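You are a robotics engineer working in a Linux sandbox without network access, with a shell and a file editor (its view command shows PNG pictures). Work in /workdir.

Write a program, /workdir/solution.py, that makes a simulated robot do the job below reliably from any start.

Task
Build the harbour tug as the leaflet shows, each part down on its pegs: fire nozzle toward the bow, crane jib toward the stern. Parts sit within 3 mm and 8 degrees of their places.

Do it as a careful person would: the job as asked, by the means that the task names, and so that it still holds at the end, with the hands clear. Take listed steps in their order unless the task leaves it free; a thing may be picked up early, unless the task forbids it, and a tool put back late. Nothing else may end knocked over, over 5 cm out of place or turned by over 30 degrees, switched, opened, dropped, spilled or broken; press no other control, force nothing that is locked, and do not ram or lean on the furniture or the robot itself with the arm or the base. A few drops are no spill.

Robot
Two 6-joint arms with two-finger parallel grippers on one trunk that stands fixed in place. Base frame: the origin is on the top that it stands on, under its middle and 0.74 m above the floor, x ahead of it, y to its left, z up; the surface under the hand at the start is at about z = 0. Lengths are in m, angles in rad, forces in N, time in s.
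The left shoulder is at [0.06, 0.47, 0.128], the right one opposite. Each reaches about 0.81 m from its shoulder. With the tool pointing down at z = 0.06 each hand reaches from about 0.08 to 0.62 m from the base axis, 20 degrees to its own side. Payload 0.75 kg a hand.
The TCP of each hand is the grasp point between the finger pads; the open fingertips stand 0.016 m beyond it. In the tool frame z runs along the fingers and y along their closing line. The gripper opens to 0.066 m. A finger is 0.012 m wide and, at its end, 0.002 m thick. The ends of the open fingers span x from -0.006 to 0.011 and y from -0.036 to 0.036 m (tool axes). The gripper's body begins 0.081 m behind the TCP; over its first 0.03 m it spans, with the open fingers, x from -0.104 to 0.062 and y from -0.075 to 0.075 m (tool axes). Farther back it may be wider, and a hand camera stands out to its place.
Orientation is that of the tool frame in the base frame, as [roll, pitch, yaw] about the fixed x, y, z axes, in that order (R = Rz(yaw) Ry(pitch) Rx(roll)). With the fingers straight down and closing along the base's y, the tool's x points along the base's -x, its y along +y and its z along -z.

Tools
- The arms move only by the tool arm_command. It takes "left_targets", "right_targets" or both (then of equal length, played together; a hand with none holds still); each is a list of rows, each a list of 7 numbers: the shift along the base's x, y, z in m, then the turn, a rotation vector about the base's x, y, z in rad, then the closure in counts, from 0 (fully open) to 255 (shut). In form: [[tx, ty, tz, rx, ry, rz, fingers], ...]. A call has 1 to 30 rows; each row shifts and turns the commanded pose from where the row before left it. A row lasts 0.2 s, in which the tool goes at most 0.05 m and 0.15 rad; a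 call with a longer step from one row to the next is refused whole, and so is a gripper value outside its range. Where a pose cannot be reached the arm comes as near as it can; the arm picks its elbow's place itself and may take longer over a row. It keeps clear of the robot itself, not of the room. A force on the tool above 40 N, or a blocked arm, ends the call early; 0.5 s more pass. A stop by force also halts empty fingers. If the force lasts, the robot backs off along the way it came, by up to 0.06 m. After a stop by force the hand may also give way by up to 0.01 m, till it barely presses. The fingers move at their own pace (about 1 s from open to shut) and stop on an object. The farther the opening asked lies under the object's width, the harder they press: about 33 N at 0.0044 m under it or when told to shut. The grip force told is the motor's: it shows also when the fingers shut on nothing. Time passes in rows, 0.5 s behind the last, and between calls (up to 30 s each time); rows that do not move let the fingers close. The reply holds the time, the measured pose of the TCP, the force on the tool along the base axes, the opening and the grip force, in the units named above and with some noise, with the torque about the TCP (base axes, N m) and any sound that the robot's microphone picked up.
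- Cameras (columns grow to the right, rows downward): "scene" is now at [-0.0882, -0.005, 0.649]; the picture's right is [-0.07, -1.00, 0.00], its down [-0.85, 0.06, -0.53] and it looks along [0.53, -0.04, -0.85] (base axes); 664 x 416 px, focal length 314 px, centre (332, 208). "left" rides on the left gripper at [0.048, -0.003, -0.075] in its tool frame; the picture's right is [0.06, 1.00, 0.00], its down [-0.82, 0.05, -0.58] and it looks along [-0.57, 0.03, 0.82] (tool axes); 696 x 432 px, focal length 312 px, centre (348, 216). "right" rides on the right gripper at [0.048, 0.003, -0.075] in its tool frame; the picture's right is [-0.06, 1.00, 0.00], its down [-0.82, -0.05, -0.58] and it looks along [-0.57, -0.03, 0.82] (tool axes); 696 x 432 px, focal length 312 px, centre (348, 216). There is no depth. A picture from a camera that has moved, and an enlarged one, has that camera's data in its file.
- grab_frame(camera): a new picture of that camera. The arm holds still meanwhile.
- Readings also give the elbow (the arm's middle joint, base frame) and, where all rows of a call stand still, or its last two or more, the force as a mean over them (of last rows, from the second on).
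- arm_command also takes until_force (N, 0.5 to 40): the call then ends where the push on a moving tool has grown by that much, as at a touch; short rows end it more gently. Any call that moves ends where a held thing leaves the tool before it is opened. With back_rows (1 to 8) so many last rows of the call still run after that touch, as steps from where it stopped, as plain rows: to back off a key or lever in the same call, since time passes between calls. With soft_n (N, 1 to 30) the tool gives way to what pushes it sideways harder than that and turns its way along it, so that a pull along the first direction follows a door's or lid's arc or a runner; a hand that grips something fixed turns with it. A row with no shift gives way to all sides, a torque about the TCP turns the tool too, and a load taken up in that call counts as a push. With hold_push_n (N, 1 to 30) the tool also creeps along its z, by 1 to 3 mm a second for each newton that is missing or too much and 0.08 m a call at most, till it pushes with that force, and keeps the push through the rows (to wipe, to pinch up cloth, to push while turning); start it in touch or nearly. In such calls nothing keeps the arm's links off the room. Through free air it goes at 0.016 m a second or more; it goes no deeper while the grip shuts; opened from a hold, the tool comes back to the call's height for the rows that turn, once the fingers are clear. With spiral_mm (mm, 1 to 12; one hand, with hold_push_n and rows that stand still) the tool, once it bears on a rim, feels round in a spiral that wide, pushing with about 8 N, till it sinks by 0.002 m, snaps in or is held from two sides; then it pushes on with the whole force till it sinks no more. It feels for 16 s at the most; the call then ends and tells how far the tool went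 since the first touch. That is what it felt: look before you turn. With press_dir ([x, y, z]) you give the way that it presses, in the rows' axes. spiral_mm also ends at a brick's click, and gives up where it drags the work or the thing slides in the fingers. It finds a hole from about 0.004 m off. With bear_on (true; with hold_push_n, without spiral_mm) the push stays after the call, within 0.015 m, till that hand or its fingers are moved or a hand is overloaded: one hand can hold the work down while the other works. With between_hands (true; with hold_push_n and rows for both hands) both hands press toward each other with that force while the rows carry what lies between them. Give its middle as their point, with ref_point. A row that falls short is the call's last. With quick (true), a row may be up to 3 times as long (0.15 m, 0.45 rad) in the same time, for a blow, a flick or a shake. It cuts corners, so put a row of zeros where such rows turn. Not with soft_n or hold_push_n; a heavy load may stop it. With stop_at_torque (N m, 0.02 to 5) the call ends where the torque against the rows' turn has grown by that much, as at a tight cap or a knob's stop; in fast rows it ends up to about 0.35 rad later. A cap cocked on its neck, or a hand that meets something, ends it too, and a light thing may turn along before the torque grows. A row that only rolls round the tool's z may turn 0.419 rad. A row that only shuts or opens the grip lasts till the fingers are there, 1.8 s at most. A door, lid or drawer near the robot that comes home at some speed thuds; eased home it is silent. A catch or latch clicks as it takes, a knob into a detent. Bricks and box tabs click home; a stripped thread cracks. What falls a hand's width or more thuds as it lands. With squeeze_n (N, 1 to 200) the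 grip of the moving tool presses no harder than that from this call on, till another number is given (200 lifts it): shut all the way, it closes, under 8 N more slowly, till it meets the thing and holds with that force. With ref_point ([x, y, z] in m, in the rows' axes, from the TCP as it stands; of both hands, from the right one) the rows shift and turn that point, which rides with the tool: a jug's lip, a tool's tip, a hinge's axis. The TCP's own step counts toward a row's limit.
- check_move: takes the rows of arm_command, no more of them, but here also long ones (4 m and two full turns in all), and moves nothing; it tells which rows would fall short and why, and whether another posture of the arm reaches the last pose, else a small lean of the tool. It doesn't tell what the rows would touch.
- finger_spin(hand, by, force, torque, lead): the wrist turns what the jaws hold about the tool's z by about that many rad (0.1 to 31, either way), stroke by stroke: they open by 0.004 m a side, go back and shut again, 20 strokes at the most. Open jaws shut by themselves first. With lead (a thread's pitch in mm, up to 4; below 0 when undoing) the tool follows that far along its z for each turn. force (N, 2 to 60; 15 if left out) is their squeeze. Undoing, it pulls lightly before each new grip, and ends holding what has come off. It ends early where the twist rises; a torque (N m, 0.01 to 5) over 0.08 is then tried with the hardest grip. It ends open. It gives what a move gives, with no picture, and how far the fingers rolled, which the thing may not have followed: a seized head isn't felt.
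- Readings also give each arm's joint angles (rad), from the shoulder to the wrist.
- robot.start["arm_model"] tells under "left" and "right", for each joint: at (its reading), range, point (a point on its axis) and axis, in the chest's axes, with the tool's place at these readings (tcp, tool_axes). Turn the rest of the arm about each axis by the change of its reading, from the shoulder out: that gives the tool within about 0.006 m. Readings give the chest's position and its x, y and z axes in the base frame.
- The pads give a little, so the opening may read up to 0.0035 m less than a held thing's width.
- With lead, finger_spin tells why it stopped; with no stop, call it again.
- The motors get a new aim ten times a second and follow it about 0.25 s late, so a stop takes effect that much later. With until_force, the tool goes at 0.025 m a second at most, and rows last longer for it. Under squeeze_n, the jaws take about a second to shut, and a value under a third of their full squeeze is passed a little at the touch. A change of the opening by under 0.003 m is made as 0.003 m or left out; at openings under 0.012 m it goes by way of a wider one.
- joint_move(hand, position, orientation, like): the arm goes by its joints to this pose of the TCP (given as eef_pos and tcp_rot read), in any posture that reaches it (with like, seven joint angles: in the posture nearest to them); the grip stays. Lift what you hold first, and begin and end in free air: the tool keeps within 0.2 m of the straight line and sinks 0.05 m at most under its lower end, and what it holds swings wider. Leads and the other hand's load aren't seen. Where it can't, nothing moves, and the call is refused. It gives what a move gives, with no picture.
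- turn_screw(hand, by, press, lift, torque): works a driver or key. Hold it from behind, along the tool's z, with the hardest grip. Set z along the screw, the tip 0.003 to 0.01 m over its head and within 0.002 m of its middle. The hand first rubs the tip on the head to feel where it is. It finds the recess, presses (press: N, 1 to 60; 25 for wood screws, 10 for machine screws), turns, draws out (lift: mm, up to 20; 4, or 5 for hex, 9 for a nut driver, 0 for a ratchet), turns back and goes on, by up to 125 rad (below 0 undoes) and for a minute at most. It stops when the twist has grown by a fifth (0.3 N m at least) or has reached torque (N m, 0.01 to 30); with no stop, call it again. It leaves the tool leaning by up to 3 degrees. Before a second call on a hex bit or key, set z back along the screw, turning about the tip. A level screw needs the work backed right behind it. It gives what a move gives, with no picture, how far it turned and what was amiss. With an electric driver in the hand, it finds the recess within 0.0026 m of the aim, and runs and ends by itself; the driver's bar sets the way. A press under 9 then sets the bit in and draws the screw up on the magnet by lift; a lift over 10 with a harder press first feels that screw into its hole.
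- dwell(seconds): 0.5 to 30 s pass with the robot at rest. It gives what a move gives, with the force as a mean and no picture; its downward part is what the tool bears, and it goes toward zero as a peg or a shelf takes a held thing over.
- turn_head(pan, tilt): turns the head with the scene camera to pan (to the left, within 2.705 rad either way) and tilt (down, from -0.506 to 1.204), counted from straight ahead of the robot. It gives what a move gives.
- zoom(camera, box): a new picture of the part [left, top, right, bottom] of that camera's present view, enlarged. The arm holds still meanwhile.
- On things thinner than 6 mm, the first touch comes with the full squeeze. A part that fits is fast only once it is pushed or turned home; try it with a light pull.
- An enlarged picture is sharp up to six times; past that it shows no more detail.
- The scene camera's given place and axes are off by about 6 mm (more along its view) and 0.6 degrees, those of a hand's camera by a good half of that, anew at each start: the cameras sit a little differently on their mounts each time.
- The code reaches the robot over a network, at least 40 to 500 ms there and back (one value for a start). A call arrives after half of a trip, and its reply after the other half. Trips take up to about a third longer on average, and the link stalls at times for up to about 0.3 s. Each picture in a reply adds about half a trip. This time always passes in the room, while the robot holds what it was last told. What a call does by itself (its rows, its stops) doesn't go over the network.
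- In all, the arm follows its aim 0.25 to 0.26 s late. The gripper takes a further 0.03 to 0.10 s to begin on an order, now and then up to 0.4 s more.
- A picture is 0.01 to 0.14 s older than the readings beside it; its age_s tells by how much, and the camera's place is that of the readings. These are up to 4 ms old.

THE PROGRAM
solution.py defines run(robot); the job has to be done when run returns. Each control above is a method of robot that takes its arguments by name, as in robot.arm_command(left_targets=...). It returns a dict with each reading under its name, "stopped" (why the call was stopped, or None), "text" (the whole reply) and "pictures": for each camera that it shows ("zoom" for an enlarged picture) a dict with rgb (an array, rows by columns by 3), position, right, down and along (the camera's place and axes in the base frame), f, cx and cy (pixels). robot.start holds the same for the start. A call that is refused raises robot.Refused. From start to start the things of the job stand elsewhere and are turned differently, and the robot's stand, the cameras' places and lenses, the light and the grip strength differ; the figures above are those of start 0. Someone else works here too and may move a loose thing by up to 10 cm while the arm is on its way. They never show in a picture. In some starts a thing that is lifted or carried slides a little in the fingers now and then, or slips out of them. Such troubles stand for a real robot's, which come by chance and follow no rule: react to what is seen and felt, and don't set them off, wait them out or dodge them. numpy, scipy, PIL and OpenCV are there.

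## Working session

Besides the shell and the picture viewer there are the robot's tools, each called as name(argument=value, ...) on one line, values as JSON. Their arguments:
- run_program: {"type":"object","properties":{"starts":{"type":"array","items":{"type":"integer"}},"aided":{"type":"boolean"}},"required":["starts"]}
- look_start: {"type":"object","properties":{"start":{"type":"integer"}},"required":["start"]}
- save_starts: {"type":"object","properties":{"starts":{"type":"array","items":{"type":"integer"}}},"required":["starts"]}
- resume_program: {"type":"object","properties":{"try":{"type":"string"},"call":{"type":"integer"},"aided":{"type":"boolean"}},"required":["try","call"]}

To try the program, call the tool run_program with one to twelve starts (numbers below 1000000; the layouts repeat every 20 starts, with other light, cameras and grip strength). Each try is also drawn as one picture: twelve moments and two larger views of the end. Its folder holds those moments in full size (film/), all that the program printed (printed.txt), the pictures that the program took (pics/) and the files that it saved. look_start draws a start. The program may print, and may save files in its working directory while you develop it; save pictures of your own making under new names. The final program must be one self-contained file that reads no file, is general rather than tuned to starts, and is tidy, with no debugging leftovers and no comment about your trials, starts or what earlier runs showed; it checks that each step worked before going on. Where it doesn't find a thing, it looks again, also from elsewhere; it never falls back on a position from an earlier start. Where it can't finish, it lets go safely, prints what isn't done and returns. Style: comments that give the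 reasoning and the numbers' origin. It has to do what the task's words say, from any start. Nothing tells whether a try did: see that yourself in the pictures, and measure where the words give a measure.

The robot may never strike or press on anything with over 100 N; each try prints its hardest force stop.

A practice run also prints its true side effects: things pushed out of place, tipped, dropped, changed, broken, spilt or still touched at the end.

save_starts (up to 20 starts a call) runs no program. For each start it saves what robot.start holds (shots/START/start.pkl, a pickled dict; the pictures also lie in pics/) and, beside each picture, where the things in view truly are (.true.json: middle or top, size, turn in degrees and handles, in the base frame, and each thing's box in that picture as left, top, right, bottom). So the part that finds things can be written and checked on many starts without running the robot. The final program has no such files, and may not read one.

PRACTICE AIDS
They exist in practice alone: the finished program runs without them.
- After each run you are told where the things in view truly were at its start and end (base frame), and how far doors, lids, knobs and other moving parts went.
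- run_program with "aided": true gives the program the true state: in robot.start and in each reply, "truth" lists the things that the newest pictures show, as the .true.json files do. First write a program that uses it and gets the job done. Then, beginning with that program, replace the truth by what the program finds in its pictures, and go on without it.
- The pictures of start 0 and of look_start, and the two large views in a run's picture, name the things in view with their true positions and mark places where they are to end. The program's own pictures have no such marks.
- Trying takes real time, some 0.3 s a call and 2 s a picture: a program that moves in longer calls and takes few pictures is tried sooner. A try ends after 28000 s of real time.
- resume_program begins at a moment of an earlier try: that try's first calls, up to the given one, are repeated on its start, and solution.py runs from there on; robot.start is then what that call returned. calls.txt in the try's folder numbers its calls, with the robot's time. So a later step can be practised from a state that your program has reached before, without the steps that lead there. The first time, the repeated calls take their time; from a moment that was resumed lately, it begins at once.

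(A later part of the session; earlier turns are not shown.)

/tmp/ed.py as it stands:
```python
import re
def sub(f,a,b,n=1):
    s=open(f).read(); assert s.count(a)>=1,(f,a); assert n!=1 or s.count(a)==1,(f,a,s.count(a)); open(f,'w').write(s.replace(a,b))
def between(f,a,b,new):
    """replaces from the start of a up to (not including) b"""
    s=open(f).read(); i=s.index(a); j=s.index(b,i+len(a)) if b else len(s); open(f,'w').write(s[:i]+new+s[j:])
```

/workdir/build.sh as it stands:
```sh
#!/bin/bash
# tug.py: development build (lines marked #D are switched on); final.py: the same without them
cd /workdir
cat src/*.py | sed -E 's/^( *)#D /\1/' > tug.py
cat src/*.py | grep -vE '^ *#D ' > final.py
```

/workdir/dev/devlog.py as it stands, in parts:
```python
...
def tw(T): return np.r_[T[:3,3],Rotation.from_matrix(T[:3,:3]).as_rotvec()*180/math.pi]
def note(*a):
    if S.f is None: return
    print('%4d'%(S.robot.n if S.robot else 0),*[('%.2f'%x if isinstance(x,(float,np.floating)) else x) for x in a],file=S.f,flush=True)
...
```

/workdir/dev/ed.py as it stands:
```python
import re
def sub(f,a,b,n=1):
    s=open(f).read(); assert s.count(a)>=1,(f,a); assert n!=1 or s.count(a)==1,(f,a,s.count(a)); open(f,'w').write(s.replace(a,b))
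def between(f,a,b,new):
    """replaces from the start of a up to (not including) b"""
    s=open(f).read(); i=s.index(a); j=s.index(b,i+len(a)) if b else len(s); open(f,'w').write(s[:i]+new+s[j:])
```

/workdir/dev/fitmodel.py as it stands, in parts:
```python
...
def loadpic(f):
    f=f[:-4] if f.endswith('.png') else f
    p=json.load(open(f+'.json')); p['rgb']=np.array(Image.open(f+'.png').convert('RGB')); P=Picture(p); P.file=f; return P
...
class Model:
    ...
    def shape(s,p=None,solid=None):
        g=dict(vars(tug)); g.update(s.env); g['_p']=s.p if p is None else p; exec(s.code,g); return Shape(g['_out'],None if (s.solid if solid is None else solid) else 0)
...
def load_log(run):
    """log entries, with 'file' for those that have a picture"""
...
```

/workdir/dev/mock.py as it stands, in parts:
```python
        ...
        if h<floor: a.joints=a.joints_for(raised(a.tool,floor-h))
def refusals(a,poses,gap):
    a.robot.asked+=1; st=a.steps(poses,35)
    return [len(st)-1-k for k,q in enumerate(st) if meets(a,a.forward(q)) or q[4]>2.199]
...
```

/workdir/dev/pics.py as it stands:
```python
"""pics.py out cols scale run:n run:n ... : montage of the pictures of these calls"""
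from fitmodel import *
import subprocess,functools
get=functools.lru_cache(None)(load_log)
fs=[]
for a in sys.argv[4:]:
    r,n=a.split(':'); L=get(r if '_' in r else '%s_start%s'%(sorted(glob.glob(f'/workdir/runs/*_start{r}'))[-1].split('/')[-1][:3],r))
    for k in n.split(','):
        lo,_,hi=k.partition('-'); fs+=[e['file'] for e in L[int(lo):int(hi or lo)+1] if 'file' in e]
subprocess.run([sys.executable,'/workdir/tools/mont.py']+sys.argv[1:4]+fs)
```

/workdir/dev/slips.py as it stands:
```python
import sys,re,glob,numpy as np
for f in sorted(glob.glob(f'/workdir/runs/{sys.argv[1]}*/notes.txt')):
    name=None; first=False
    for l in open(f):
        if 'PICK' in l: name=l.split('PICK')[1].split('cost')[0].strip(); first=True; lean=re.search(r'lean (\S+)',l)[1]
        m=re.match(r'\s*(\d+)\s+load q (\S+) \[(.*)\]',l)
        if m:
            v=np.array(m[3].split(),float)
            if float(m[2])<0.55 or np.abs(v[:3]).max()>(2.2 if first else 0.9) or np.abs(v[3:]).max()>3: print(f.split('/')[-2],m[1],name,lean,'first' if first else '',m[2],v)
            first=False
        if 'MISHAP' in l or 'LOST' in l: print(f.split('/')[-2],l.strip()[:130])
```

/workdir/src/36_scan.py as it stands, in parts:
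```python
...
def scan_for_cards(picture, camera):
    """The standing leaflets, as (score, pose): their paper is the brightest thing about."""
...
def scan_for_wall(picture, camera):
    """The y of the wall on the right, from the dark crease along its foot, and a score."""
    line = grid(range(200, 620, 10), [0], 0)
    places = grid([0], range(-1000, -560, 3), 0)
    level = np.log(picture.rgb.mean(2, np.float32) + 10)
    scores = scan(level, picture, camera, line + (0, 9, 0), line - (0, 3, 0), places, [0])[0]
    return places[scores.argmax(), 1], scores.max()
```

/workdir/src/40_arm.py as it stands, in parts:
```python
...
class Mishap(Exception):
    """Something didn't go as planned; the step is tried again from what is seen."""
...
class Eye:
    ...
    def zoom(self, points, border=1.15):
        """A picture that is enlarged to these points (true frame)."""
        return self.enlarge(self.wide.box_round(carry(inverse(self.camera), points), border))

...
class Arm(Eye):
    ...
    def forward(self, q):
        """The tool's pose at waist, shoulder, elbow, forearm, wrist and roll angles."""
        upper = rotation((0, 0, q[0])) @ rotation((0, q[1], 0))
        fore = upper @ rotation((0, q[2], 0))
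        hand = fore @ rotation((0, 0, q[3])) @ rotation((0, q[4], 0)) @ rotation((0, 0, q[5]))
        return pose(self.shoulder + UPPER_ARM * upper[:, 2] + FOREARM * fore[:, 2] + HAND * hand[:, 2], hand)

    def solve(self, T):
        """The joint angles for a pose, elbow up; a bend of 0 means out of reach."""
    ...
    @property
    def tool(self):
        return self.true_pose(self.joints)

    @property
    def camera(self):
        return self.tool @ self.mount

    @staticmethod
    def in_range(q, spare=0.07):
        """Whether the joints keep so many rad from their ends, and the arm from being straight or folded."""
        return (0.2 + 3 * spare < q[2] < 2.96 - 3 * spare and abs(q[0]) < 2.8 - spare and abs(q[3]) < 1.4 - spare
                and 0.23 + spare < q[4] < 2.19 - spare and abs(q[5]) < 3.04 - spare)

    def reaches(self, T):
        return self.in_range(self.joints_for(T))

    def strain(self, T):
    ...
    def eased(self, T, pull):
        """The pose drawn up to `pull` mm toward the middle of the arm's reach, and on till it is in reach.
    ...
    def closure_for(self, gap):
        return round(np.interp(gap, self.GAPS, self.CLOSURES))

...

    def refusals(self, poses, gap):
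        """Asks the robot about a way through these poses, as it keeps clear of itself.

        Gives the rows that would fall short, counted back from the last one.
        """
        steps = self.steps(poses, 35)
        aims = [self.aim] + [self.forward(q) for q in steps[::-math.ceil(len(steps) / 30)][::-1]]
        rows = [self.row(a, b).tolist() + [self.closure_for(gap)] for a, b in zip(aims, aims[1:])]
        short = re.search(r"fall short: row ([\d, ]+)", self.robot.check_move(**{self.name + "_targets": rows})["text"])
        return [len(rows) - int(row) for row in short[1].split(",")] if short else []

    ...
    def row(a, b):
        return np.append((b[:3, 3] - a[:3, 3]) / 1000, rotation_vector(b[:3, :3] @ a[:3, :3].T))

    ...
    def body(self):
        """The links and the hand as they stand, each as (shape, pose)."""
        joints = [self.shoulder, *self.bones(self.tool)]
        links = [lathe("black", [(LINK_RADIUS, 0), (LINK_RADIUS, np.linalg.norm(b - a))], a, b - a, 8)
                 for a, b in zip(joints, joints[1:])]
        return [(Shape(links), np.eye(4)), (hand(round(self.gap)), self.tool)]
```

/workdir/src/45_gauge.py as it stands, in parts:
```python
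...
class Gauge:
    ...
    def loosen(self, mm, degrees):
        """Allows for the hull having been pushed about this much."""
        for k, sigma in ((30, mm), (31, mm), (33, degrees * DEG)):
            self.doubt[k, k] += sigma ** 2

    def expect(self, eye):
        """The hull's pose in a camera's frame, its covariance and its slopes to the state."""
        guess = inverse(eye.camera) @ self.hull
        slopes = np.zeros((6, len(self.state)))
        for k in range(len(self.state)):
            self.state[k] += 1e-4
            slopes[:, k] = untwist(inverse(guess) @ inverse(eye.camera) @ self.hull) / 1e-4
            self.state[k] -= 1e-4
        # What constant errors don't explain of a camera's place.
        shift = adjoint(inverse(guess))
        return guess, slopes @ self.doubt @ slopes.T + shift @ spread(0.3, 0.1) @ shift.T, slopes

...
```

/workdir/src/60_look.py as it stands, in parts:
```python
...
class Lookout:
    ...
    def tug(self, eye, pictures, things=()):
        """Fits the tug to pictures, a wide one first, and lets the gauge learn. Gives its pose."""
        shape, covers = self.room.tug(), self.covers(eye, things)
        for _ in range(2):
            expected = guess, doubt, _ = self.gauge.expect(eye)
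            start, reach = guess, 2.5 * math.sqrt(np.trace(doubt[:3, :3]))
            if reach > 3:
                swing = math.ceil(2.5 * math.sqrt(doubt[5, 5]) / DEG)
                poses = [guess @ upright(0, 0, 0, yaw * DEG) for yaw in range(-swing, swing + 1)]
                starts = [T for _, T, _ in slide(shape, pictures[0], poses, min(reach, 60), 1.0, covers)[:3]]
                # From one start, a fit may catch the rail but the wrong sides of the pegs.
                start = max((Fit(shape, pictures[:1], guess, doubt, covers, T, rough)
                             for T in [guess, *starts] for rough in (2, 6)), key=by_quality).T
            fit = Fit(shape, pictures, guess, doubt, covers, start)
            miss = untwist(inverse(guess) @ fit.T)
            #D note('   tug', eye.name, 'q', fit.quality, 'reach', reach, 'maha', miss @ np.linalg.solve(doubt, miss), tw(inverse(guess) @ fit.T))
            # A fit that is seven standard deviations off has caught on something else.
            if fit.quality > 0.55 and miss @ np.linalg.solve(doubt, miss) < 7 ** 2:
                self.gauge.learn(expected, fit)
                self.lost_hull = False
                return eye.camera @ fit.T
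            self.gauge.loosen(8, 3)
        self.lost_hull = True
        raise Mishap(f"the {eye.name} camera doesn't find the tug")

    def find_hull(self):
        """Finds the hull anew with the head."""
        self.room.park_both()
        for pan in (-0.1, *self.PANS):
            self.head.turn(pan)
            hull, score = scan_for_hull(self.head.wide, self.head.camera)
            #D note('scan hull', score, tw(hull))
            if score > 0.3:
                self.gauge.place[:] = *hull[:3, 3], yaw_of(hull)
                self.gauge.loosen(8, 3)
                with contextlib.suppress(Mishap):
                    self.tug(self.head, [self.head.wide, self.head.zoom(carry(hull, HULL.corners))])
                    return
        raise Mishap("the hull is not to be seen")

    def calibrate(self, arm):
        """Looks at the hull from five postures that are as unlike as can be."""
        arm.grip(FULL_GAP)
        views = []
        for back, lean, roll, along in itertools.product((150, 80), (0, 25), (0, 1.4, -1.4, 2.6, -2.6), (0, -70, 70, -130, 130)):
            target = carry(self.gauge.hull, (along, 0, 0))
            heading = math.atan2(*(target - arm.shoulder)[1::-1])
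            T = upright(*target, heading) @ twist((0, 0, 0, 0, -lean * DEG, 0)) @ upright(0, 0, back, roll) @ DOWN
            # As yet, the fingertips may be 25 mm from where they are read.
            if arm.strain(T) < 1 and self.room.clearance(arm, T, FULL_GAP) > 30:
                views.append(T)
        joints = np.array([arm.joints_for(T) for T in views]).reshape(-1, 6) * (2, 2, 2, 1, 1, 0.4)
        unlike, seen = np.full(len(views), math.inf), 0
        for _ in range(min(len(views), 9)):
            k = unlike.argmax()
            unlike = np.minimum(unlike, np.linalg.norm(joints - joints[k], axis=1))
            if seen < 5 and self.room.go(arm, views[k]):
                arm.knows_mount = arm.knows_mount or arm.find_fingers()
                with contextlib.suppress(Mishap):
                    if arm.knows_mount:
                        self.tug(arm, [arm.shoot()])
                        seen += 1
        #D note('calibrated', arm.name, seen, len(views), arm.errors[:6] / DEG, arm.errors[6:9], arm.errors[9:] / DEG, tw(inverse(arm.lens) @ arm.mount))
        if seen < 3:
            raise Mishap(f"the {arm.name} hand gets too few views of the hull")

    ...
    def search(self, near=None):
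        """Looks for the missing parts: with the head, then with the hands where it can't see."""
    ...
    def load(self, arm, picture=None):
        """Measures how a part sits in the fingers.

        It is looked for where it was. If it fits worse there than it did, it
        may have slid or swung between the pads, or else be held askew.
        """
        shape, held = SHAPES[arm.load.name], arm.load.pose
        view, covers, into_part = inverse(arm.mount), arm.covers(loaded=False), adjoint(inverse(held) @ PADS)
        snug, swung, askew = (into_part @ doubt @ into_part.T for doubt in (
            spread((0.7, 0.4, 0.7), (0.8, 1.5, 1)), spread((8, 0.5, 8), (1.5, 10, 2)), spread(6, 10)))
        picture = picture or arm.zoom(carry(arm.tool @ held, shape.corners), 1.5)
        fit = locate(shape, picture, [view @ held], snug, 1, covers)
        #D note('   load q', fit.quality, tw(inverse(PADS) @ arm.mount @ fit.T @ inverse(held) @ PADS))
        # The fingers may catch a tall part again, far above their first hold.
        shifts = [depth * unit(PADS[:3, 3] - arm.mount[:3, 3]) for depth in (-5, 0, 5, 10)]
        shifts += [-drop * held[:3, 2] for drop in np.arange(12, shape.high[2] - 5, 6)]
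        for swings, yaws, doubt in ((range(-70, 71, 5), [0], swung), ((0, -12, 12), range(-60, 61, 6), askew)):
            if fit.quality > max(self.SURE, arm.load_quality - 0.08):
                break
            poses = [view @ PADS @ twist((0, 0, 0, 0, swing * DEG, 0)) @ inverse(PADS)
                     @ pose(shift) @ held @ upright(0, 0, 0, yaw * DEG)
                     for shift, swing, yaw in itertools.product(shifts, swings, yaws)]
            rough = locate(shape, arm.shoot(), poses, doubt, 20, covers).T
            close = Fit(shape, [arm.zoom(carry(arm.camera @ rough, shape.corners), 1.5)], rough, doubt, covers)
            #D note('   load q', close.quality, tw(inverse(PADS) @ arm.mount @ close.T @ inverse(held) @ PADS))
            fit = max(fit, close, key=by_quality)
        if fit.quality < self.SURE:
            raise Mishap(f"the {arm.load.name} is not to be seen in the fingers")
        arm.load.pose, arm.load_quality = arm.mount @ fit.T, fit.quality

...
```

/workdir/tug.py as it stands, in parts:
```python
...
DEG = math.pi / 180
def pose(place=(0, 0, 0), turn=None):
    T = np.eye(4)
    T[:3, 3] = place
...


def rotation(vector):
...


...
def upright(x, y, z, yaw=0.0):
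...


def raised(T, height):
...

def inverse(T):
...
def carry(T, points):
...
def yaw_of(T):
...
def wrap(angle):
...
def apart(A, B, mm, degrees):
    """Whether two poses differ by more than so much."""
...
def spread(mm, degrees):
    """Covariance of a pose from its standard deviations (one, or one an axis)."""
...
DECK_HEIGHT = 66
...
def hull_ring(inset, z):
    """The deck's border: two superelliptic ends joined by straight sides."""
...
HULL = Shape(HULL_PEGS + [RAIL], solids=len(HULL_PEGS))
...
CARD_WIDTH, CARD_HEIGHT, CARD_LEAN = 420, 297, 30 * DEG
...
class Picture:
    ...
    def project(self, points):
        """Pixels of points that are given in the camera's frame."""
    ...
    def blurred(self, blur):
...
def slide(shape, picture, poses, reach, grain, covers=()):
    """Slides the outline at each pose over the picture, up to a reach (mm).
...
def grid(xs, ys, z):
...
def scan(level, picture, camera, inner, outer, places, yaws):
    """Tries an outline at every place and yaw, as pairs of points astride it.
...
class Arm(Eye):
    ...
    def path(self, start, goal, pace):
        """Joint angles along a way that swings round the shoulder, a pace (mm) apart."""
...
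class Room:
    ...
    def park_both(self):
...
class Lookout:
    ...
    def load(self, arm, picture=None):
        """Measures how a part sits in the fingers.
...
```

```bash
cd /workdir; grep -n "def load_log" -A16 dev/fitmodel.py; cat > dev/hullscan.py <<'E'
from fitmodel import *
import os
cases=[]
for d in sorted(glob.glob('/workdir/runs/0[12][90]_start*')):
    run=d.split('/')[-1]
    try: K=pickle.load(open(d+'/kept.pkl','rb')); hull=[k for k in K if k['kind']=='room'][0]['hull']
    except Exception: continue
    L=load_log(run); fs=[e['file'] for e in L if e['name']=='grab_frame' and e['kw']['camera']=='scene' and 'file' in e]
    for f in dict.fromkeys([fs[0],fs[-1]]): cases.append((run,f,hull))
def score(P,hull,mode):
    red, green, blue = np.log(P.blurred(1) + 10).transpose(2, 0, 1)
    places = grid(range(100, 520, 10), range(-500, 400, 10), DECK_HEIGHT); yaws=np.arange(0, 360, 4) * DEG
    g=np.minimum(green - red, green - blue)
    if mode==0: level=0.5*g; inner,outer=14,-8
    if mode==1: level=0.5*(green-blue); inner,outer=14,-8
    if mode==2: level=0.25*(2*green-blue-red); inner,outer=14,-8
    if mode==3: level=(green-blue)*0.5; inner,outer=10,-6
    s,y=scan(level,P,P.read,hull_ring(inner,0)[::2],hull_ring(outer,0)[::2],places,yaws)
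    good=(np.linalg.norm(places[:,:2]-hull[:2,3],axis=1)<35)&(np.abs(wrap(y-yaw_of(hull)))<0.2)
    far=(np.linalg.norm(places[:,:2]-hull[:2,3],axis=1)>100)
    return s[good].max() if good.any() else 0, s[far].max()
if __name__=='__main__':
  for run,f,hull in cases:
    P=loadpic(f); print(run,os.path.basename(f)[:4],*['%.2f/%.2f'%score(P,hull,m) for m in (0,1,2)],flush=True)
E
time ./py dev/hullscan.py
```

```text
96:def load_log(run):
97-    """log entries, with 'file' for those that have a picture"""
98-    run=glob.glob(f'/workdir/runs/{run}*')[0]
99-    L=pickle.load(open(run+'/log.pkl','rb'))
100-    files=sorted([f for f in glob.glob(run+'/pics/*.png') if not f.split('/')[-1].startswith('000')],key=lambda f:int(f.split('/')[-1].split('_')[0]))
101-    E=[e for e in L[1:] if e['res'] and e['res']['pictures']]
102-    assert len(E)==len(files),(len(E),len(files))
103-    for e,f in zip(E,files): e['file']=f
104-    return L
105-def tool_of(res,h): return pose(1000*np.array(res[h+'_eef_pos']),Rotation.from_euler('xyz',res[h+'_tcp_rot']).as_matrix())
019_start40 014_ 0.62/0.39 0.55/0.43 0.52/0.44
019_start40 1465 0.45/0.40 0.58/0.43 0.39/0.48
019_start41 014_ 0.59/0.42 0.54/0.46 0.51/0.42
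019_start41 103_ 0.59/0.43 0.56/0.45 0.53/0.44
019_start42 014_ 0.59/0.42 0.52/0.43 0.46/0.45
019_start42 120_ 0.59/0.43 0.50/0.39 0.46/0.43
019_start43 014_ 0.61/0.43 0.52/0.39 0.49/0.45
019_start43 119_ 0.58/0.46 0.55/0.39 0.44/0.46
019_start44 014_ 0.57/0.43 0.53/0.40 0.46/0.46
019_start44 283_ 0.54/0.42 0.61/0.45 0.51/0.47
019_start45 014_ 0.59/0.45 0.50/0.41 0.46/0.47
019_start45 965_ 0.46/0.47 0.55/0.45 0.36/0.43
019_start46 013_ 0.60/0.47 0.52/0.41 0.47/0.47
019_start46 580_ 0.50/0.48 0.58/0.39 0.43/0.49
019_start47 014_ 0.65/0.48 0.49/0.44 0.52/0.45
019_start47 101_ 0.64/0.51 0.53/0.45 0.53/0.47
020_start48 014_ 0.63/0.51 0.51/0.43 0.46/0.46
020_start48 850_ 0.39/0.53 0.56/0.43 0.31/0.46
020_start49 014_ 0.62/0.46 0.52/0.42 0.50/0.43
020_start49 113_ 0.62/0.45 0.53/0.41 0.51/0.42
020_start50 013_ 0.61/0.42 0.54/0.39 0.50/0.45
020_start50 118_ 0.60/0.44 0.56/0.38 0.49/0.43
020_start51 011_ 0.62/0.51 0.53/0.42 0.49/0.45
020_start51 113_ 0.64/0.50 0.54/0.43 0.51/0.44
020_start52 014_ 0.55/0.50 0.50/0.43 0.46/0.45
020_start52 742_ 0.40/0.48 0.55/0.41 0.39/0.43
020_start53 014_ 0.60/0.51 0.56/0.40 0.50/0.43
020_start53 115_ 0.59/0.49 0.55/0.39 0.49/0.43
020_start54 013_ 0.62/0.54 0.51/0.42 0.49/0.45
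020_start54 120_ 0.63/0.54 0.51/0.44 0.47/0.43
020_start55 014_ 0.60/0.42 0.54/0.46 0.48/0.46
020_start55 109_ 0.60/0.43 0.57/0.46 0.48/0.47
real	1m9.231s
user	0m59.145s
sys	0m16.785s
```

```bash
cd /workdir; cat > /tmp/h2.py <<'E'
from hullscan import *
def scan2(level,picture,camera,inner,outer,places,yaws):
    view = inverse(camera).astype(np.float32); origins = carry(view, places)[:, None]; S=[]
    for yaw in yaws:
        turn = (view[:3, :3] @ rotation((0, 0, yaw))).astype(np.float32)
        a,b=(cv2.remap(level, picture.project(origins + points @ turn.T).astype(np.float32), None, cv2.INTER_LINEAR, borderValue=(math.nan,)*4) for points in (inner, outer))
        S.append(np.nan_to_num(np.tanh((a-b)/0.1)))
    return np.array(S)  # yaw, place, point, channel
R=[]
for run,f,hull in cases:
    P=loadpic(f); red, green, blue = np.log(P.blurred(1) + 10).transpose(2, 0, 1)
    places = grid(range(100, 520, 10), range(-500, 400, 10), DECK_HEIGHT); yaws=np.arange(0, 360, 4) * DEG
    lev=np.dstack([0.5*np.minimum(green - red, green - blue),0.5*(green-blue),0.5*(green-red)])
    ring=lambda i: hull_ring(i,0)[:64:2]
    S=scan2(lev,P,P.read,ring(14),ring(-8),places,yaws)
    good=(np.linalg.norm(places[:,:2]-hull[:2,3],axis=1)<35)[None]&(np.abs(wrap(yaws-yaw_of(hull)))<0.2)[:,None]
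    far=np.broadcast_to((np.linalg.norm(places[:,:2]-hull[:2,3],axis=1)>100)[None],good.shape)
    flip=(np.linalg.norm(places[:,:2]-hull[:2,3],axis=1)<35)[None]&(np.abs(wrap(yaws-yaw_of(hull)))>2)[:,None]
    out=[]
    for v in (S[...,:2].mean(-1), S[...,1], S[...,:2].max(-1)):
        q=v.reshape(*v.shape[:2],4,8).mean(-1); e=v.reshape(*v.shape[:2],8,4).mean(-1)
        for s in (v.mean(-1), q.min(-1), e.mean(-1)-e.std(-1)): out.append((s[good].max(),s[far].max(),s[flip].max()))
    R.append(out); print(run,*['%.2f/%.2f/%.2f'%o for o in out],flush=True)
R=np.array(R); print('min margin',(R[...,0]-R[...,1]).min(0),'flip',(R[...,0]-R[...,2]).min(0))
E
time ./py /tmp/h2.py | tail -12
```

```text
020_start50 0.58/0.36/0.41 0.54/0.30/0.35 0.52/0.28/0.28 0.56/0.39/0.42 0.51/0.31/0.34 0.49/0.20/0.27 0.60/0.45/0.46 0.54/0.37/0.39 0.53/0.34/0.31
020_start51 0.57/0.41/0.44 0.55/0.24/0.35 0.49/0.22/0.33 0.54/0.43/0.40 0.47/0.27/0.29 0.46/0.19/0.23 0.62/0.57/0.52 0.56/0.47/0.41 0.50/0.43/0.36
020_start51 0.58/0.38/0.44 0.54/0.27/0.40 0.49/0.23/0.33 0.54/0.44/0.42 0.46/0.29/0.31 0.45/0.20/0.23 0.64/0.55/0.51 0.57/0.42/0.40 0.52/0.40/0.34
020_start52 0.51/0.41/0.41 0.47/0.29/0.34 0.40/0.24/0.30 0.51/0.44/0.39 0.46/0.25/0.29 0.39/0.26/0.26 0.59/0.56/0.49 0.48/0.45/0.38 0.44/0.37/0.36
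020_start52 0.41/0.44/0.39 0.34/0.35/0.32 0.26/0.26/0.25 0.57/0.42/0.44 0.45/0.30/0.29 0.41/0.23/0.25 0.62/0.55/0.58 0.45/0.52/0.46 0.44/0.37/0.39
020_start53 0.58/0.36/0.43 0.54/0.28/0.37 0.52/0.25/0.33 0.56/0.39/0.38 0.49/0.23/0.33 0.47/0.18/0.28 0.64/0.58/0.51 0.57/0.50/0.47 0.52/0.46/0.41
020_start53 0.57/0.36/0.42 0.54/0.28/0.35 0.51/0.25/0.32 0.55/0.38/0.37 0.48/0.24/0.30 0.47/0.17/0.25 0.63/0.56/0.53 0.56/0.48/0.46 0.50/0.42/0.40
020_start54 0.57/0.38/0.47 0.46/0.24/0.38 0.45/0.17/0.35 0.51/0.42/0.42 0.39/0.26/0.36 0.36/0.20/0.30 0.63/0.57/0.52 0.53/0.51/0.42 0.48/0.39/0.38
020_start54 0.57/0.38/0.46 0.46/0.23/0.38 0.44/0.18/0.33 0.51/0.44/0.43 0.38/0.31/0.36 0.34/0.21/0.31 0.63/0.55/0.50 0.56/0.48/0.38 0.51/0.36/0.34
020_start55 0.56/0.42/0.41 0.51/0.31/0.33 0.49/0.18/0.29 0.54/0.47/0.42 0.48/0.28/0.33 0.47/0.23/0.27 0.60/0.53/0.45 0.56/0.34/0.39 0.55/0.28/0.34
020_start55 0.59/0.42/0.39 0.51/0.27/0.31 0.52/0.17/0.26 0.57/0.47/0.42 0.51/0.31/0.29 0.52/0.24/0.23 0.60/0.53/0.45 0.55/0.34/0.34 0.55/0.28/0.30
min margin [-0.03 -0.01 -0.    0.04  0.06  0.08  0.03 -0.1   0.04] flip [ 0.02 -0.   -0.    0.07  0.02 -0.01  0.04 -0.11  0.04]
real	0m48.327s
user	0m47.920s
sys	0m3.582s
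```

```bash
cd /workdir; cat > /tmp/e.py <<'E'
from ed import *
between('src/36_scan.py',"def scan_for_hull(","def scan_for_cards(",'''def peaks(scores, places, distance):
    """The numbers of the best places that lie so far apart, best first."""
    scores = scores.copy()
    while scores.max() > 0.3:
        yield (k := scores.argmax())
        scores[np.linalg.norm(places - places[k], axis=1) < distance] = 0


def scan_for_hull(picture, camera):
    """Rough poses that the deck may have: it has less blue in its green than the mat, and less red."""
    red, green, blue = np.log(picture.blurred(1) + 10).transpose(2, 0, 1)
    inner, outer = (hull_ring(inset, 0)[::2] for inset in (14, -8))
    places = grid(range(100, 520, 10), range(-500, 400, 10), DECK_HEIGHT)
    for other in (blue, np.maximum(red, blue)):
        scores, yaws = scan((green - other) / 2, picture, camera, inner, outer, places, np.arange(0, 360, 4) * DEG)
        for k, half in itertools.product(itertools.islice(peaks(scores, places, 50), 4), (0, math.pi)):
            yield upright(*places[k], yaws[k] + half)


''')
between('src/36_scan.py',"    found = []\n    while scores.max() > 0.3:\n        k = scores.argmax()\n        found","def scan_for_wall(",'''    return [(scores[k], upright(*places[k], yaws[k])) for k in peaks(scores, places, 0.95 * CARD_WIDTH)]


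''')
E
./py /tmp/e.py; ./build.sh; cat > /tmp/h3.py <<'E'
from hullscan import *
import time,devlog
for s in range(20):
    f=glob.glob(f'/workdir/shots/{s}/pics/*scene.png')[0]; t=[t for t in json.load(open(f[:-4]+'.true.json'))['things'] if t['name']=='tug hull'][0]
    cases.append((str(s),f,upright(*np.array(t['centre'][:2])*1000,66,t['yaw']*DEG)))
for run,f,hull in cases:
    P=loadpic(f); t=time.time(); C=list(scan_for_hull(P,P.read)); view=inverse(P.read); R=[]
    for T in C:
        s,T2,k=slide(HULL,P,[view@T@upright(0,0,0,a*DEG) for a in range(-4,5,2)],20,1.0)[0]
        ok=not apart(T,hull,35,10); R.append((s,ok,not ok and np.linalg.norm((T-hull)[:2,3])<35))
    print(run,len(C),'%.2f'%max([s for s,ok,_ in R if ok]+[0]),'flip %.2f'%max([s for s,ok,fl in R if fl]+[0]),'other %.2f'%max([s for s,ok,fl in R if not ok and not fl]+[0]),'%.1fs'%(time.time()-t),flush=True)
E
./py /tmp/h3.py | column -c 200
```

```text
bash: column: command not found
Traceback (most recent call last):
  File "/tmp/h3.py", line 11, in <module>
    print(run,len(C),'%.2f'%max([s for s,ok,_ in R if ok]+[0]),'flip %.2f'%max([s for s,ok,fl in R if fl]+[0]),'other %.2f'%max([s for s,ok,fl in R if not ok and not fl]+[0]),'%.1fs'%(time.time()-t),flush=True)
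    ~~~~~^^^^^^^^^^^^^^^^^^^^^^^^^^^^^^^^^^^^^^^^^^^^^^^^^^^^^^^^^^^^^^^^^^^^^^^^^^^^^^^^^^^^^^^^^^^^^^^^^^^^^^^^^^^^^^^^^^^^^^^^^^^^^^^^^^^^^^^^^^^^^^^^^^^^^^^^^^^^^^^^^^^^^^^^^^^^^^^^^^^^^^^^^^^^^^^^^^^^^^^^^
BrokenPipeError: [Errno 32] Broken pipe
Exception ignored on flushing sys.stdout:
BrokenPipeError: [Errno 32] Broken pipe
```

```bash
cd /workdir; ./py /tmp/h3.py | paste - - -
```

```text
019_start40 16 0.69 flip 0.38 other 0.23 2.2s	019_start40 16 0.55 flip 0.38 other 0.27 2.3s	019_start41 16 0.69 flip 0.41 other 0.27 2.2s
019_start41 16 0.71 flip 0.40 other 0.24 2.3s	019_start42 16 0.68 flip 0.33 other 0.36 2.5s	019_start42 16 0.67 flip 0.36 other 0.36 2.5s
019_start43 16 0.67 flip 0.34 other 0.26 2.6s	019_start43 16 0.68 flip 0.39 other 0.23 2.5s	019_start44 16 0.65 flip 0.41 other 0.26 2.5s
019_start44 16 0.66 flip 0.40 other 0.24 2.5s	019_start45 16 0.66 flip 0.37 other 0.37 2.7s	019_start45 16 0.56 flip 0.39 other 0.31 2.7s
019_start46 16 0.66 flip 0.37 other 0.38 2.4s	019_start46 16 0.56 flip 0.36 other 0.37 2.3s	019_start47 16 0.71 flip 0.42 other 0.39 2.6s
019_start47 16 0.71 flip 0.38 other 0.38 2.5s	020_start48 16 0.67 flip 0.39 other 0.34 2.7s	020_start48 16 0.55 flip 0.38 other 0.32 2.5s
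020_start49 16 0.67 flip 0.39 other 0.24 2.7s	020_start49 16 0.67 flip 0.42 other 0.25 2.5s	020_start50 16 0.66 flip 0.37 other 0.21 2.8s
020_start50 16 0.68 flip 0.37 other 0.26 2.6s	020_start51 16 0.72 flip 0.42 other 0.27 2.8s	020_start51 16 0.70 flip 0.41 other 0.27 2.6s
020_start52 16 0.63 flip 0.38 other 0.29 2.6s	020_start52 16 0.55 flip 0.36 other 0.27 2.6s	020_start53 16 0.67 flip 0.39 other 0.23 2.7s
020_start53 16 0.65 flip 0.40 other 0.21 2.5s	020_start54 16 0.66 flip 0.41 other 0.30 2.7s	020_start54 16 0.67 flip 0.40 other 0.32 2.4s
020_start55 16 0.71 flip 0.39 other 0.36 2.6s	020_start55 16 0.70 flip 0.39 other 0.34 2.5s	0 16 0.67 flip 0.34 other 0.27 2.6s
1 16 0.69 flip 0.39 other 0.22 2.6s	2 16 0.69 flip 0.39 other 0.36 2.8s	3 16 0.69 flip 0.40 other 0.20 2.4s
4 16 0.69 flip 0.40 other 0.43 2.6s	5 16 0.71 flip 0.40 other 0.22 2.4s	6 16 0.66 flip 0.40 other 0.40 2.6s
7 16 0.72 flip 0.39 other 0.34 2.3s	8 16 0.65 flip 0.39 other 0.33 2.4s	9 16 0.69 flip 0.44 other 0.21 2.4s
10 16 0.68 flip 0.40 other 0.26 2.5s	11 16 0.68 flip 0.36 other 0.24 2.3s	12 16 0.69 flip 0.38 other 0.27 2.4s
13 16 0.70 flip 0.42 other 0.20 2.3s	14 16 0.58 flip 0.35 other 0.36 2.4s	15 16 0.66 flip 0.38 other 0.35 2.4s
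16 16 0.69 flip 0.40 other 0.26 2.7s	17 16 0.68 flip 0.37 other 0.34 2.5s	18 16 0.68 flip 0.43 other 0.25 2.6s
19 16 0.64 flip 0.42 other 0.20 2.5s		
```

```bash
cd /workdir; cat runs/020*/notes.txt | grep -E "tug (left|right)" | awk '{for(i=1;i<=NF;i++) if($i=="maha") print $(i+1)}' | sort -n | awk '{a[NR]=$1} END{print NR,a[int(NR*.25)],a[int(NR*.5)],a[int(NR*.75)],a[int(NR*.9)],a[int(NR*.97)],a[NR-5],a[NR]}'; grep -hE "tug (left|right)" runs/020*/notes.txt | awk '$9>22 || $5<0.62' | cut -c1-110; ./py dev/slips.py 020 | grep -v "nearer\|not to be seen" | cut -c1-150
```

```text
338 2.12 4.22 7.56 11.25 27.53 41.66 64.61
  64    tug right q 0.72 reach 3.52 maha 39.37 [-0.68  3.61  1.71  0.41 -0.1   0.07]
  69    tug right q 0.60 reach 2.18 maha 41.66 [-1.97  0.12 -0.88 -0.01  0.69 -0.36]
 170    tug right q 0.64 reach 3.52 maha 36.99 [-1.24  4.15  2.15  0.06 -0.09 -0.12]
 763    tug right q 0.44 reach 2.98 maha 64.61 [-1.7   0.45 -1.3   0.43 -0.32  0.52]
 818    tug right q 0.66 reach 2.92 maha 23.90 [ 2.39 -0.76 -0.21 -0.27 -0.37 -0.35]
 851    tug left q 0.74 reach 3.01 maha 39.21 [ 3.88  1.98  0.24 -0.18 -0.06 -0.48]
 547    tug left q 0.61 reach 2.75 maha 27.53 [ 0.36  1.05 -0.52 -0.33  0.16  0.06]
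  61    tug right q 0.75 reach 3.16 maha 23.14 [-1.22 -1.06  0.09 -0.07  0.19  0.33]
 607    tug right q 0.65 reach 3.00 maha 49.96 [ 0.66 -0.39 -2.25 -0.35 -0.51  0.35]
 607    tug right q 0.65 reach 28.44 maha 48.31 [ 0.66 -0.41 -2.26 -0.35 -0.51  0.36]
 617    tug right q 0.66 reach 2.84 maha 62.61 [ 0.55 -0.45 -1.67 -0.56 -0.37  0.07]
 617    tug right q 0.66 reach 28.43 maha 62.68 [ 0.54 -0.44 -1.67 -0.56 -0.37  0.06]
 457    tug right q 0.56 reach 2.83 maha 5.63 [ 0.47  0.42 -0.59 -0.21  0.03  0.06]
  66    tug right q 0.53 reach 2.68 maha 27.61 [ 0.54 -2.6  -0.66 -0.17 -0.08 -0.5 ]
 162    tug right q 0.76 reach 3.48 maha 30.76 [ 1.35 -3.71  0.04  0.26 -0.19  0.04]
 623    tug left q 0.67 reach 2.82 maha 23.33 [ 0.23 -0.   -0.68 -0.33 -0.07  0.07]
 805    tug right q 0.61 reach 2.65 maha 2.03 [ 0.13 -0.15 -0.4  -0.05 -0.06 -0.03]
020_start48 147 MISHAP the bollard is no longer there
020_start48 194 deck hatch right 15.00 first 0.74 [ 1.05  0.01  0.03  0.09 -3.83 -0.35]
020_start48 205 deck hatch right 15.00  0.72 [-0.18 -0.01  1.53 -0.05 -0.68  0.21]
020_start48 352 capstan right 0.00  0.62 [-0.28  0.16 -0.47  0.22 -9.78 -0.01]
020_start48 458 lifeboat right 30.00  0.80 [-0.32 -0.06 -1.04  0.2  -5.33 -0.1 ]
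020_start48 699 fire nozzle right 15.00  0.65 [ 1.33  0.05  1.98 -0.07  0.32  0.17]
020_start48 701 fire nozzle right 15.00  0.78 [ 0.17  0.01  4.61 -0.09  1.03  0.1 ]
020_start48 705 fire nozzle right 15.00  0.78 [ 0.08  0.04 -0.06  0.09 -4.95  0.22]
020_start48 786 MISHAP the right arm was stopped: stopped in row 6 (right hand): the held thing left the tool; the commanded pose is now the m
020_start48 787 LOST near [485.35 -44.11  45.05]
020_start49 622 life raft right 0.00  0.74 [ 0.05  0.05  2.6   0.04 -0.53 -0.14]
020_start49 764 deckhouse left 0.00  0.75 [ 0.05  0.07  3.36 -0.03  0.13 -0.01]
020_start50 388 crane post left 15.00  0.68 [-0.2   0.02  1.14  0.11 -0.17 -0.16]
020_start50 418 lifeboat right 30.00 first 0.53 [ 0.2  -0.11  0.61 -0.28 -1.93 -0.82]
020_start50 486 life raft left 30.00  0.67 [ 0.63 -0.03  0.94  0.2  -0.08 -0.14]
020_start51 189 MISHAP the fingers haven't got the bollard by its sides
020_start51 231 MISHAP the bollard is no longer there
020_start51 248 bollard left 15.00 first 0.77 [-3.59 -0.04 -0.86 -0.04 -0.27  1.07]
020_start51 502 anchor windlass left 0.00  0.69 [-0.03  0.01  2.71  0.12 -0.49 -0.03]
020_start51 1227 anchor windlass left 0.00  0.70 [ 0.07  0.02  2.16 -0.09  0.03 -0.16]
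020_start52 339 bollard right 0.00  0.74 [ 0.21 -0.02  1.14  0.53  0.13  0.25]
020_start52 607 anchor windlass right 42.00  0.73 [ 0.63 -0.04  2.17 -0.3   0.59  0.12]
020_start52 617 MISHAP the right camera doesn't find the tug
020_start54 260 MISHAP the towing post is no longer there
020_start54 481 lifeboat right 30.00 first 0.52 [ 0.99 -0.03  0.51 -0.05 -2.63  0.21]
020_start54 483 lifeboat right 30.00  0.55 [-0.5  -0.28  2.58  0.11 -3.95 -0.31]
020_start54 485 lifeboat right 30.00  0.55 [-0.57 -0.3   2.68 -0.22 -3.93 -0.31]
020_start54 493 lifeboat right 30.00  0.70 [ 0.75  0.21 -2.09  0.36  3.97  0.57]
020_start54 705 fire nozzle right 30.00 first 0.73 [ 3.32 -0.21  1.73 -0.5  -3.98 -0.68]
020_start55 212 deck hatch right 30.00  0.81 [ 0.06 -0.   -0.48 -0.12  3.04  0.16]
020_start55 547 MISHAP the life raft is no longer there
```

```bash
cd /workdir; cat > /tmp/e.py <<'E'
from ed import *
between('src/40_arm.py',"    def refusals(self, poses, gap):","    @staticmethod\n    def row(",'''    def refusals(self, poses, gap, alone=False):
        """Asks the robot about a way through these poses, as it keeps clear of itself.

        Gives the rows that would fall short, counted back from the last one.
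        With `alone`, the other arm will have left by then.
        """
        steps = self.steps(poses, 35)
        aims = [self.aim] + [self.forward(q) for q in steps[::-math.ceil(len(steps) / 30)][::-1]]
        rows = [self.row(a, b).tolist() + [self.closure_for(gap)] for a, b in zip(aims, aims[1:])]
        answer = self.robot.check_move(**{self.name + "_targets": rows})["text"]
        short = re.search(r"fall short: row ([\\d, ]+)", answer)
        if not short or alone and "other arm" in answer:
            return []
        return [len(rows) - int(row) for row in short[1].split(",")]

    def admits(self, T, gap):
        """Whether the robot lets the hand work at a pose. It objects up to 225 mm from its own body."""
        near = min(np.linalg.norm(T[:2, 3] - self.shoulder[:2]), np.linalg.norm(T[:2, 3])) < 230
        return not near or 0 not in self.refusals([self.eased(raised(T, 130), 60), T], gap, alone=True)

''')
sub('dev/mock.py','def refusals(a,poses,gap):','def refusals(a,poses,gap,alone=False):')
sub('src/45_gauge.py','''    def expect(self, eye):
        """The hull's pose in a camera's frame, its covariance and its slopes to the state."""''','''    def expect(self, eye, slack):
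        """The hull's pose in a camera's frame, its covariance and its slopes to the state.

        The slack (mm) is what constant errors don't explain of the camera's place.
        """''')
sub('src/45_gauge.py','''        # What constant errors don't explain of a camera's place.
''','')
sub('src/45_gauge.py','spread(0.3, 0.1)','spread(slack, slack / 3)')
between('src/60_look.py',"        for _ in range(2):\n            expected","            start, reach =",'''        # An unusual posture may put the camera 3 mm off, and the hull may have been pushed.
        for slack in (0.3, 1.5):
            expected = guess, doubt, _ = self.gauge.expect(eye, slack)
''')
sub('src/60_look.py','''            # A fit that is seven standard deviations off has caught on something else.
            if fit.quality > 0.55 and miss @ np.linalg.solve(doubt, miss) < 7 ** 2:''','''            # A fit that is six standard deviations off has caught on something else.
            if fit.quality > 0.55 and miss @ np.linalg.solve(doubt, miss) < 6 ** 2:''')
between('src/60_look.py',"    def find_hull(self):","    def calibrate(",'''    def find_hull(self):
        """Finds the hull anew with the head."""
        head, known = self.head, self.gauge.place.copy()
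        self.room.park_both()
        for pan in (-0.1, *self.PANS):
            head.turn(pan)
            poses = [self.gauge.hull, *scan_for_hull(head.wide, head.camera)]
            # The hull's edges score 0.55 or more in its place, and under 0.45 elsewhere.
            scores = [slide(self.room.tug(), head.wide, [inverse(head.camera) @ T @ upright(0, 0, 0, yaw * DEG)
                                                         for yaw in range(-4, 5, 2)], 20, 1.0)[0][0] for T in poses]
            hull = poses[np.argmax(scores)]
            #D note('scan hull', np.sort(scores)[-4:], tw(hull))
            if max(scores) > 0.4:
                self.gauge.place[:] = *hull[:3, 3], yaw_of(hull)
                self.gauge.loosen(8, 3)
                with contextlib.suppress(Mishap):
                    self.tug(head, [head.wide, head.zoom(carry(hull, HULL.corners))])
                    return
                self.gauge.place[:] = known
        raise Mishap("the hull is not to be seen")

''')
E
./py /tmp/e.py; ./build.sh; grep -n "expect(" dev/*.py | head; ./py dev/pics.py /tmp/a.png 3 0.7 020_start54:481-485,493 020_start50:418 
```

```text
dev/exp1.py:31:    pics=pics or [a.shoot()]; ex=s.g.expect(a); guess,doubt,_=ex; cov=s.covers(a,guess,held)
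```

View /tmp/a.png

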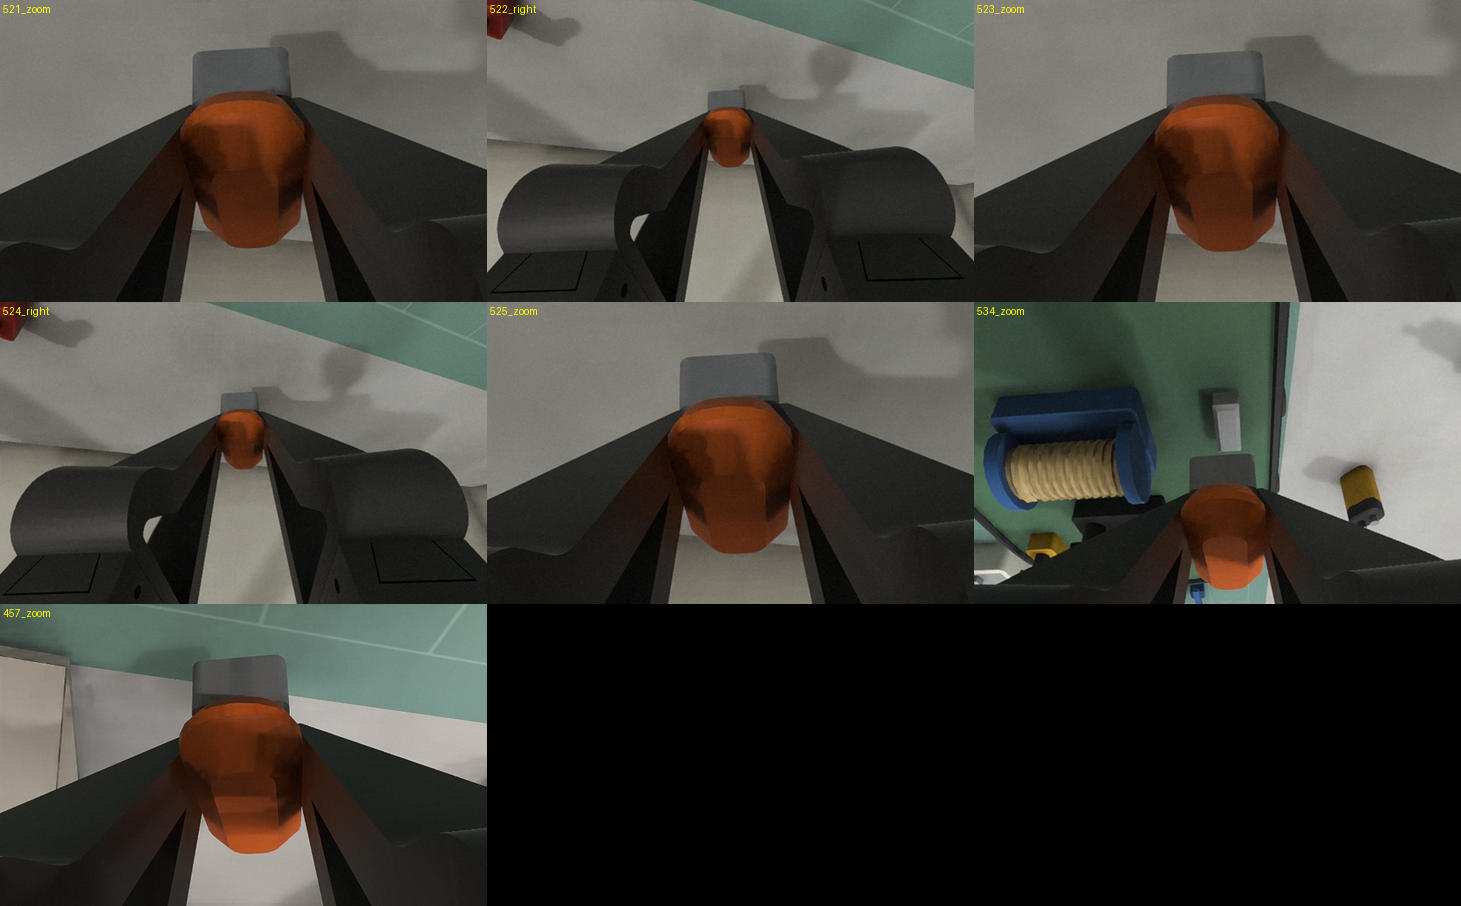

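```bash
cd /workdir; cat > /tmp/e.py <<'E'
from ed import *
sub('src/60_look.py',"            fit = max(fit, close, key=by_quality)\n","            if close.quality > fit.quality + 0.04:\n                fit = close\n")
E
./py /tmp/e.py; ./build.sh; sed -n '/^ 77[0-9]/,/^ 8[0-5][0-9] PICK/p' runs/020_start48/notes.txt | cut -c1-170 | head -30; ./py dev/mock.py 14 9
```

```text
 770    load q 0.77 [-0.01 -0.01 -0.01  0.15 -0.03  0.08]
 770    seen [ 0.47  0.19  0.03 -0.27 -0.19 -0.04]
 776    tug right q 0.71 reach 2.82 maha 5.78 [ 0.17  0.48  0.45  0.03 -0.21 -0.06]
 776    support q 0.71 171.00 [ 0.03 -0.09 -0.03 -0.22 -0.1  -0.25]
 776 CHECK smoke stack q 0.75 [-0.08 -0.12  0.35  0.29  0.03  0.23]
 776    route right grade 1 height 160.99 pull 0
 776    route right grade 0 height 180.99 pull 0
 780 PICK roof right cost 8.71 direct False width 57.87 lean 42.00 at [495.12 -46.01   0.25  -0.33   0.15 107.43] q [ 0.99  0.96  1.09 -0.9   0.74  1.35]
 782    part roof q 0.73 [-2.34 -2.06 -0.18 -0.45  0.13  0.5 ] z 0.05
 784    pick miss [ 2.24 -0.47  0.9 ]
 785    grip gap 49.20 of 57.87 [-3.33  0.66  1.29 -0.1  -0.01 -0.04]
 786    STOP clock: 1095.3
left_eef_pos: [0.2741, 0.4307, 0.3281]
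left_tcp_rot: [3.098, -0.012, -3.061]
left_force: [-0.3, 0.5, -0.5]
left_mean force: [0.4, -0.23, 0.36]
left_moment: [0.0, 0.03, 0.04]
left_opening: 0.0267
left_finger_force: 0.2
left_joint angles: [0.216, -0.394, 0.0, 1.627, -0.04, 1.936, 0.283]
left_elbow: [0.001, 0.4831, 0.4279]
right_eef_pos: [0.4804, -0.0187, 0.0478]
right_tcp_rot: [-3.06, 0.763, -2.89]
right_force: [0.4, -0.7, 0.5]
right_mean force: [2.29, 2.39, -5.35]
right_moment: [0.0, -0.08, 0.09]
right_opening: 0.0
right_finger_force: 25.6
right_joint angles: [0.991, 0.723, 0.0, 1.267, -0.834, 0.785, 1.272]
right_elbow: [0.193, -0.2671, 0.3141]
14 cpu 17 moves 298 asks 137 deck hatch:r4.6>l0.3
9 cpu 23 moves 336 asks 199 deckhouse:l5.0>r0.5; crane jib:l4.3>r0.1; smoke stack:l4.4>r0.2
```

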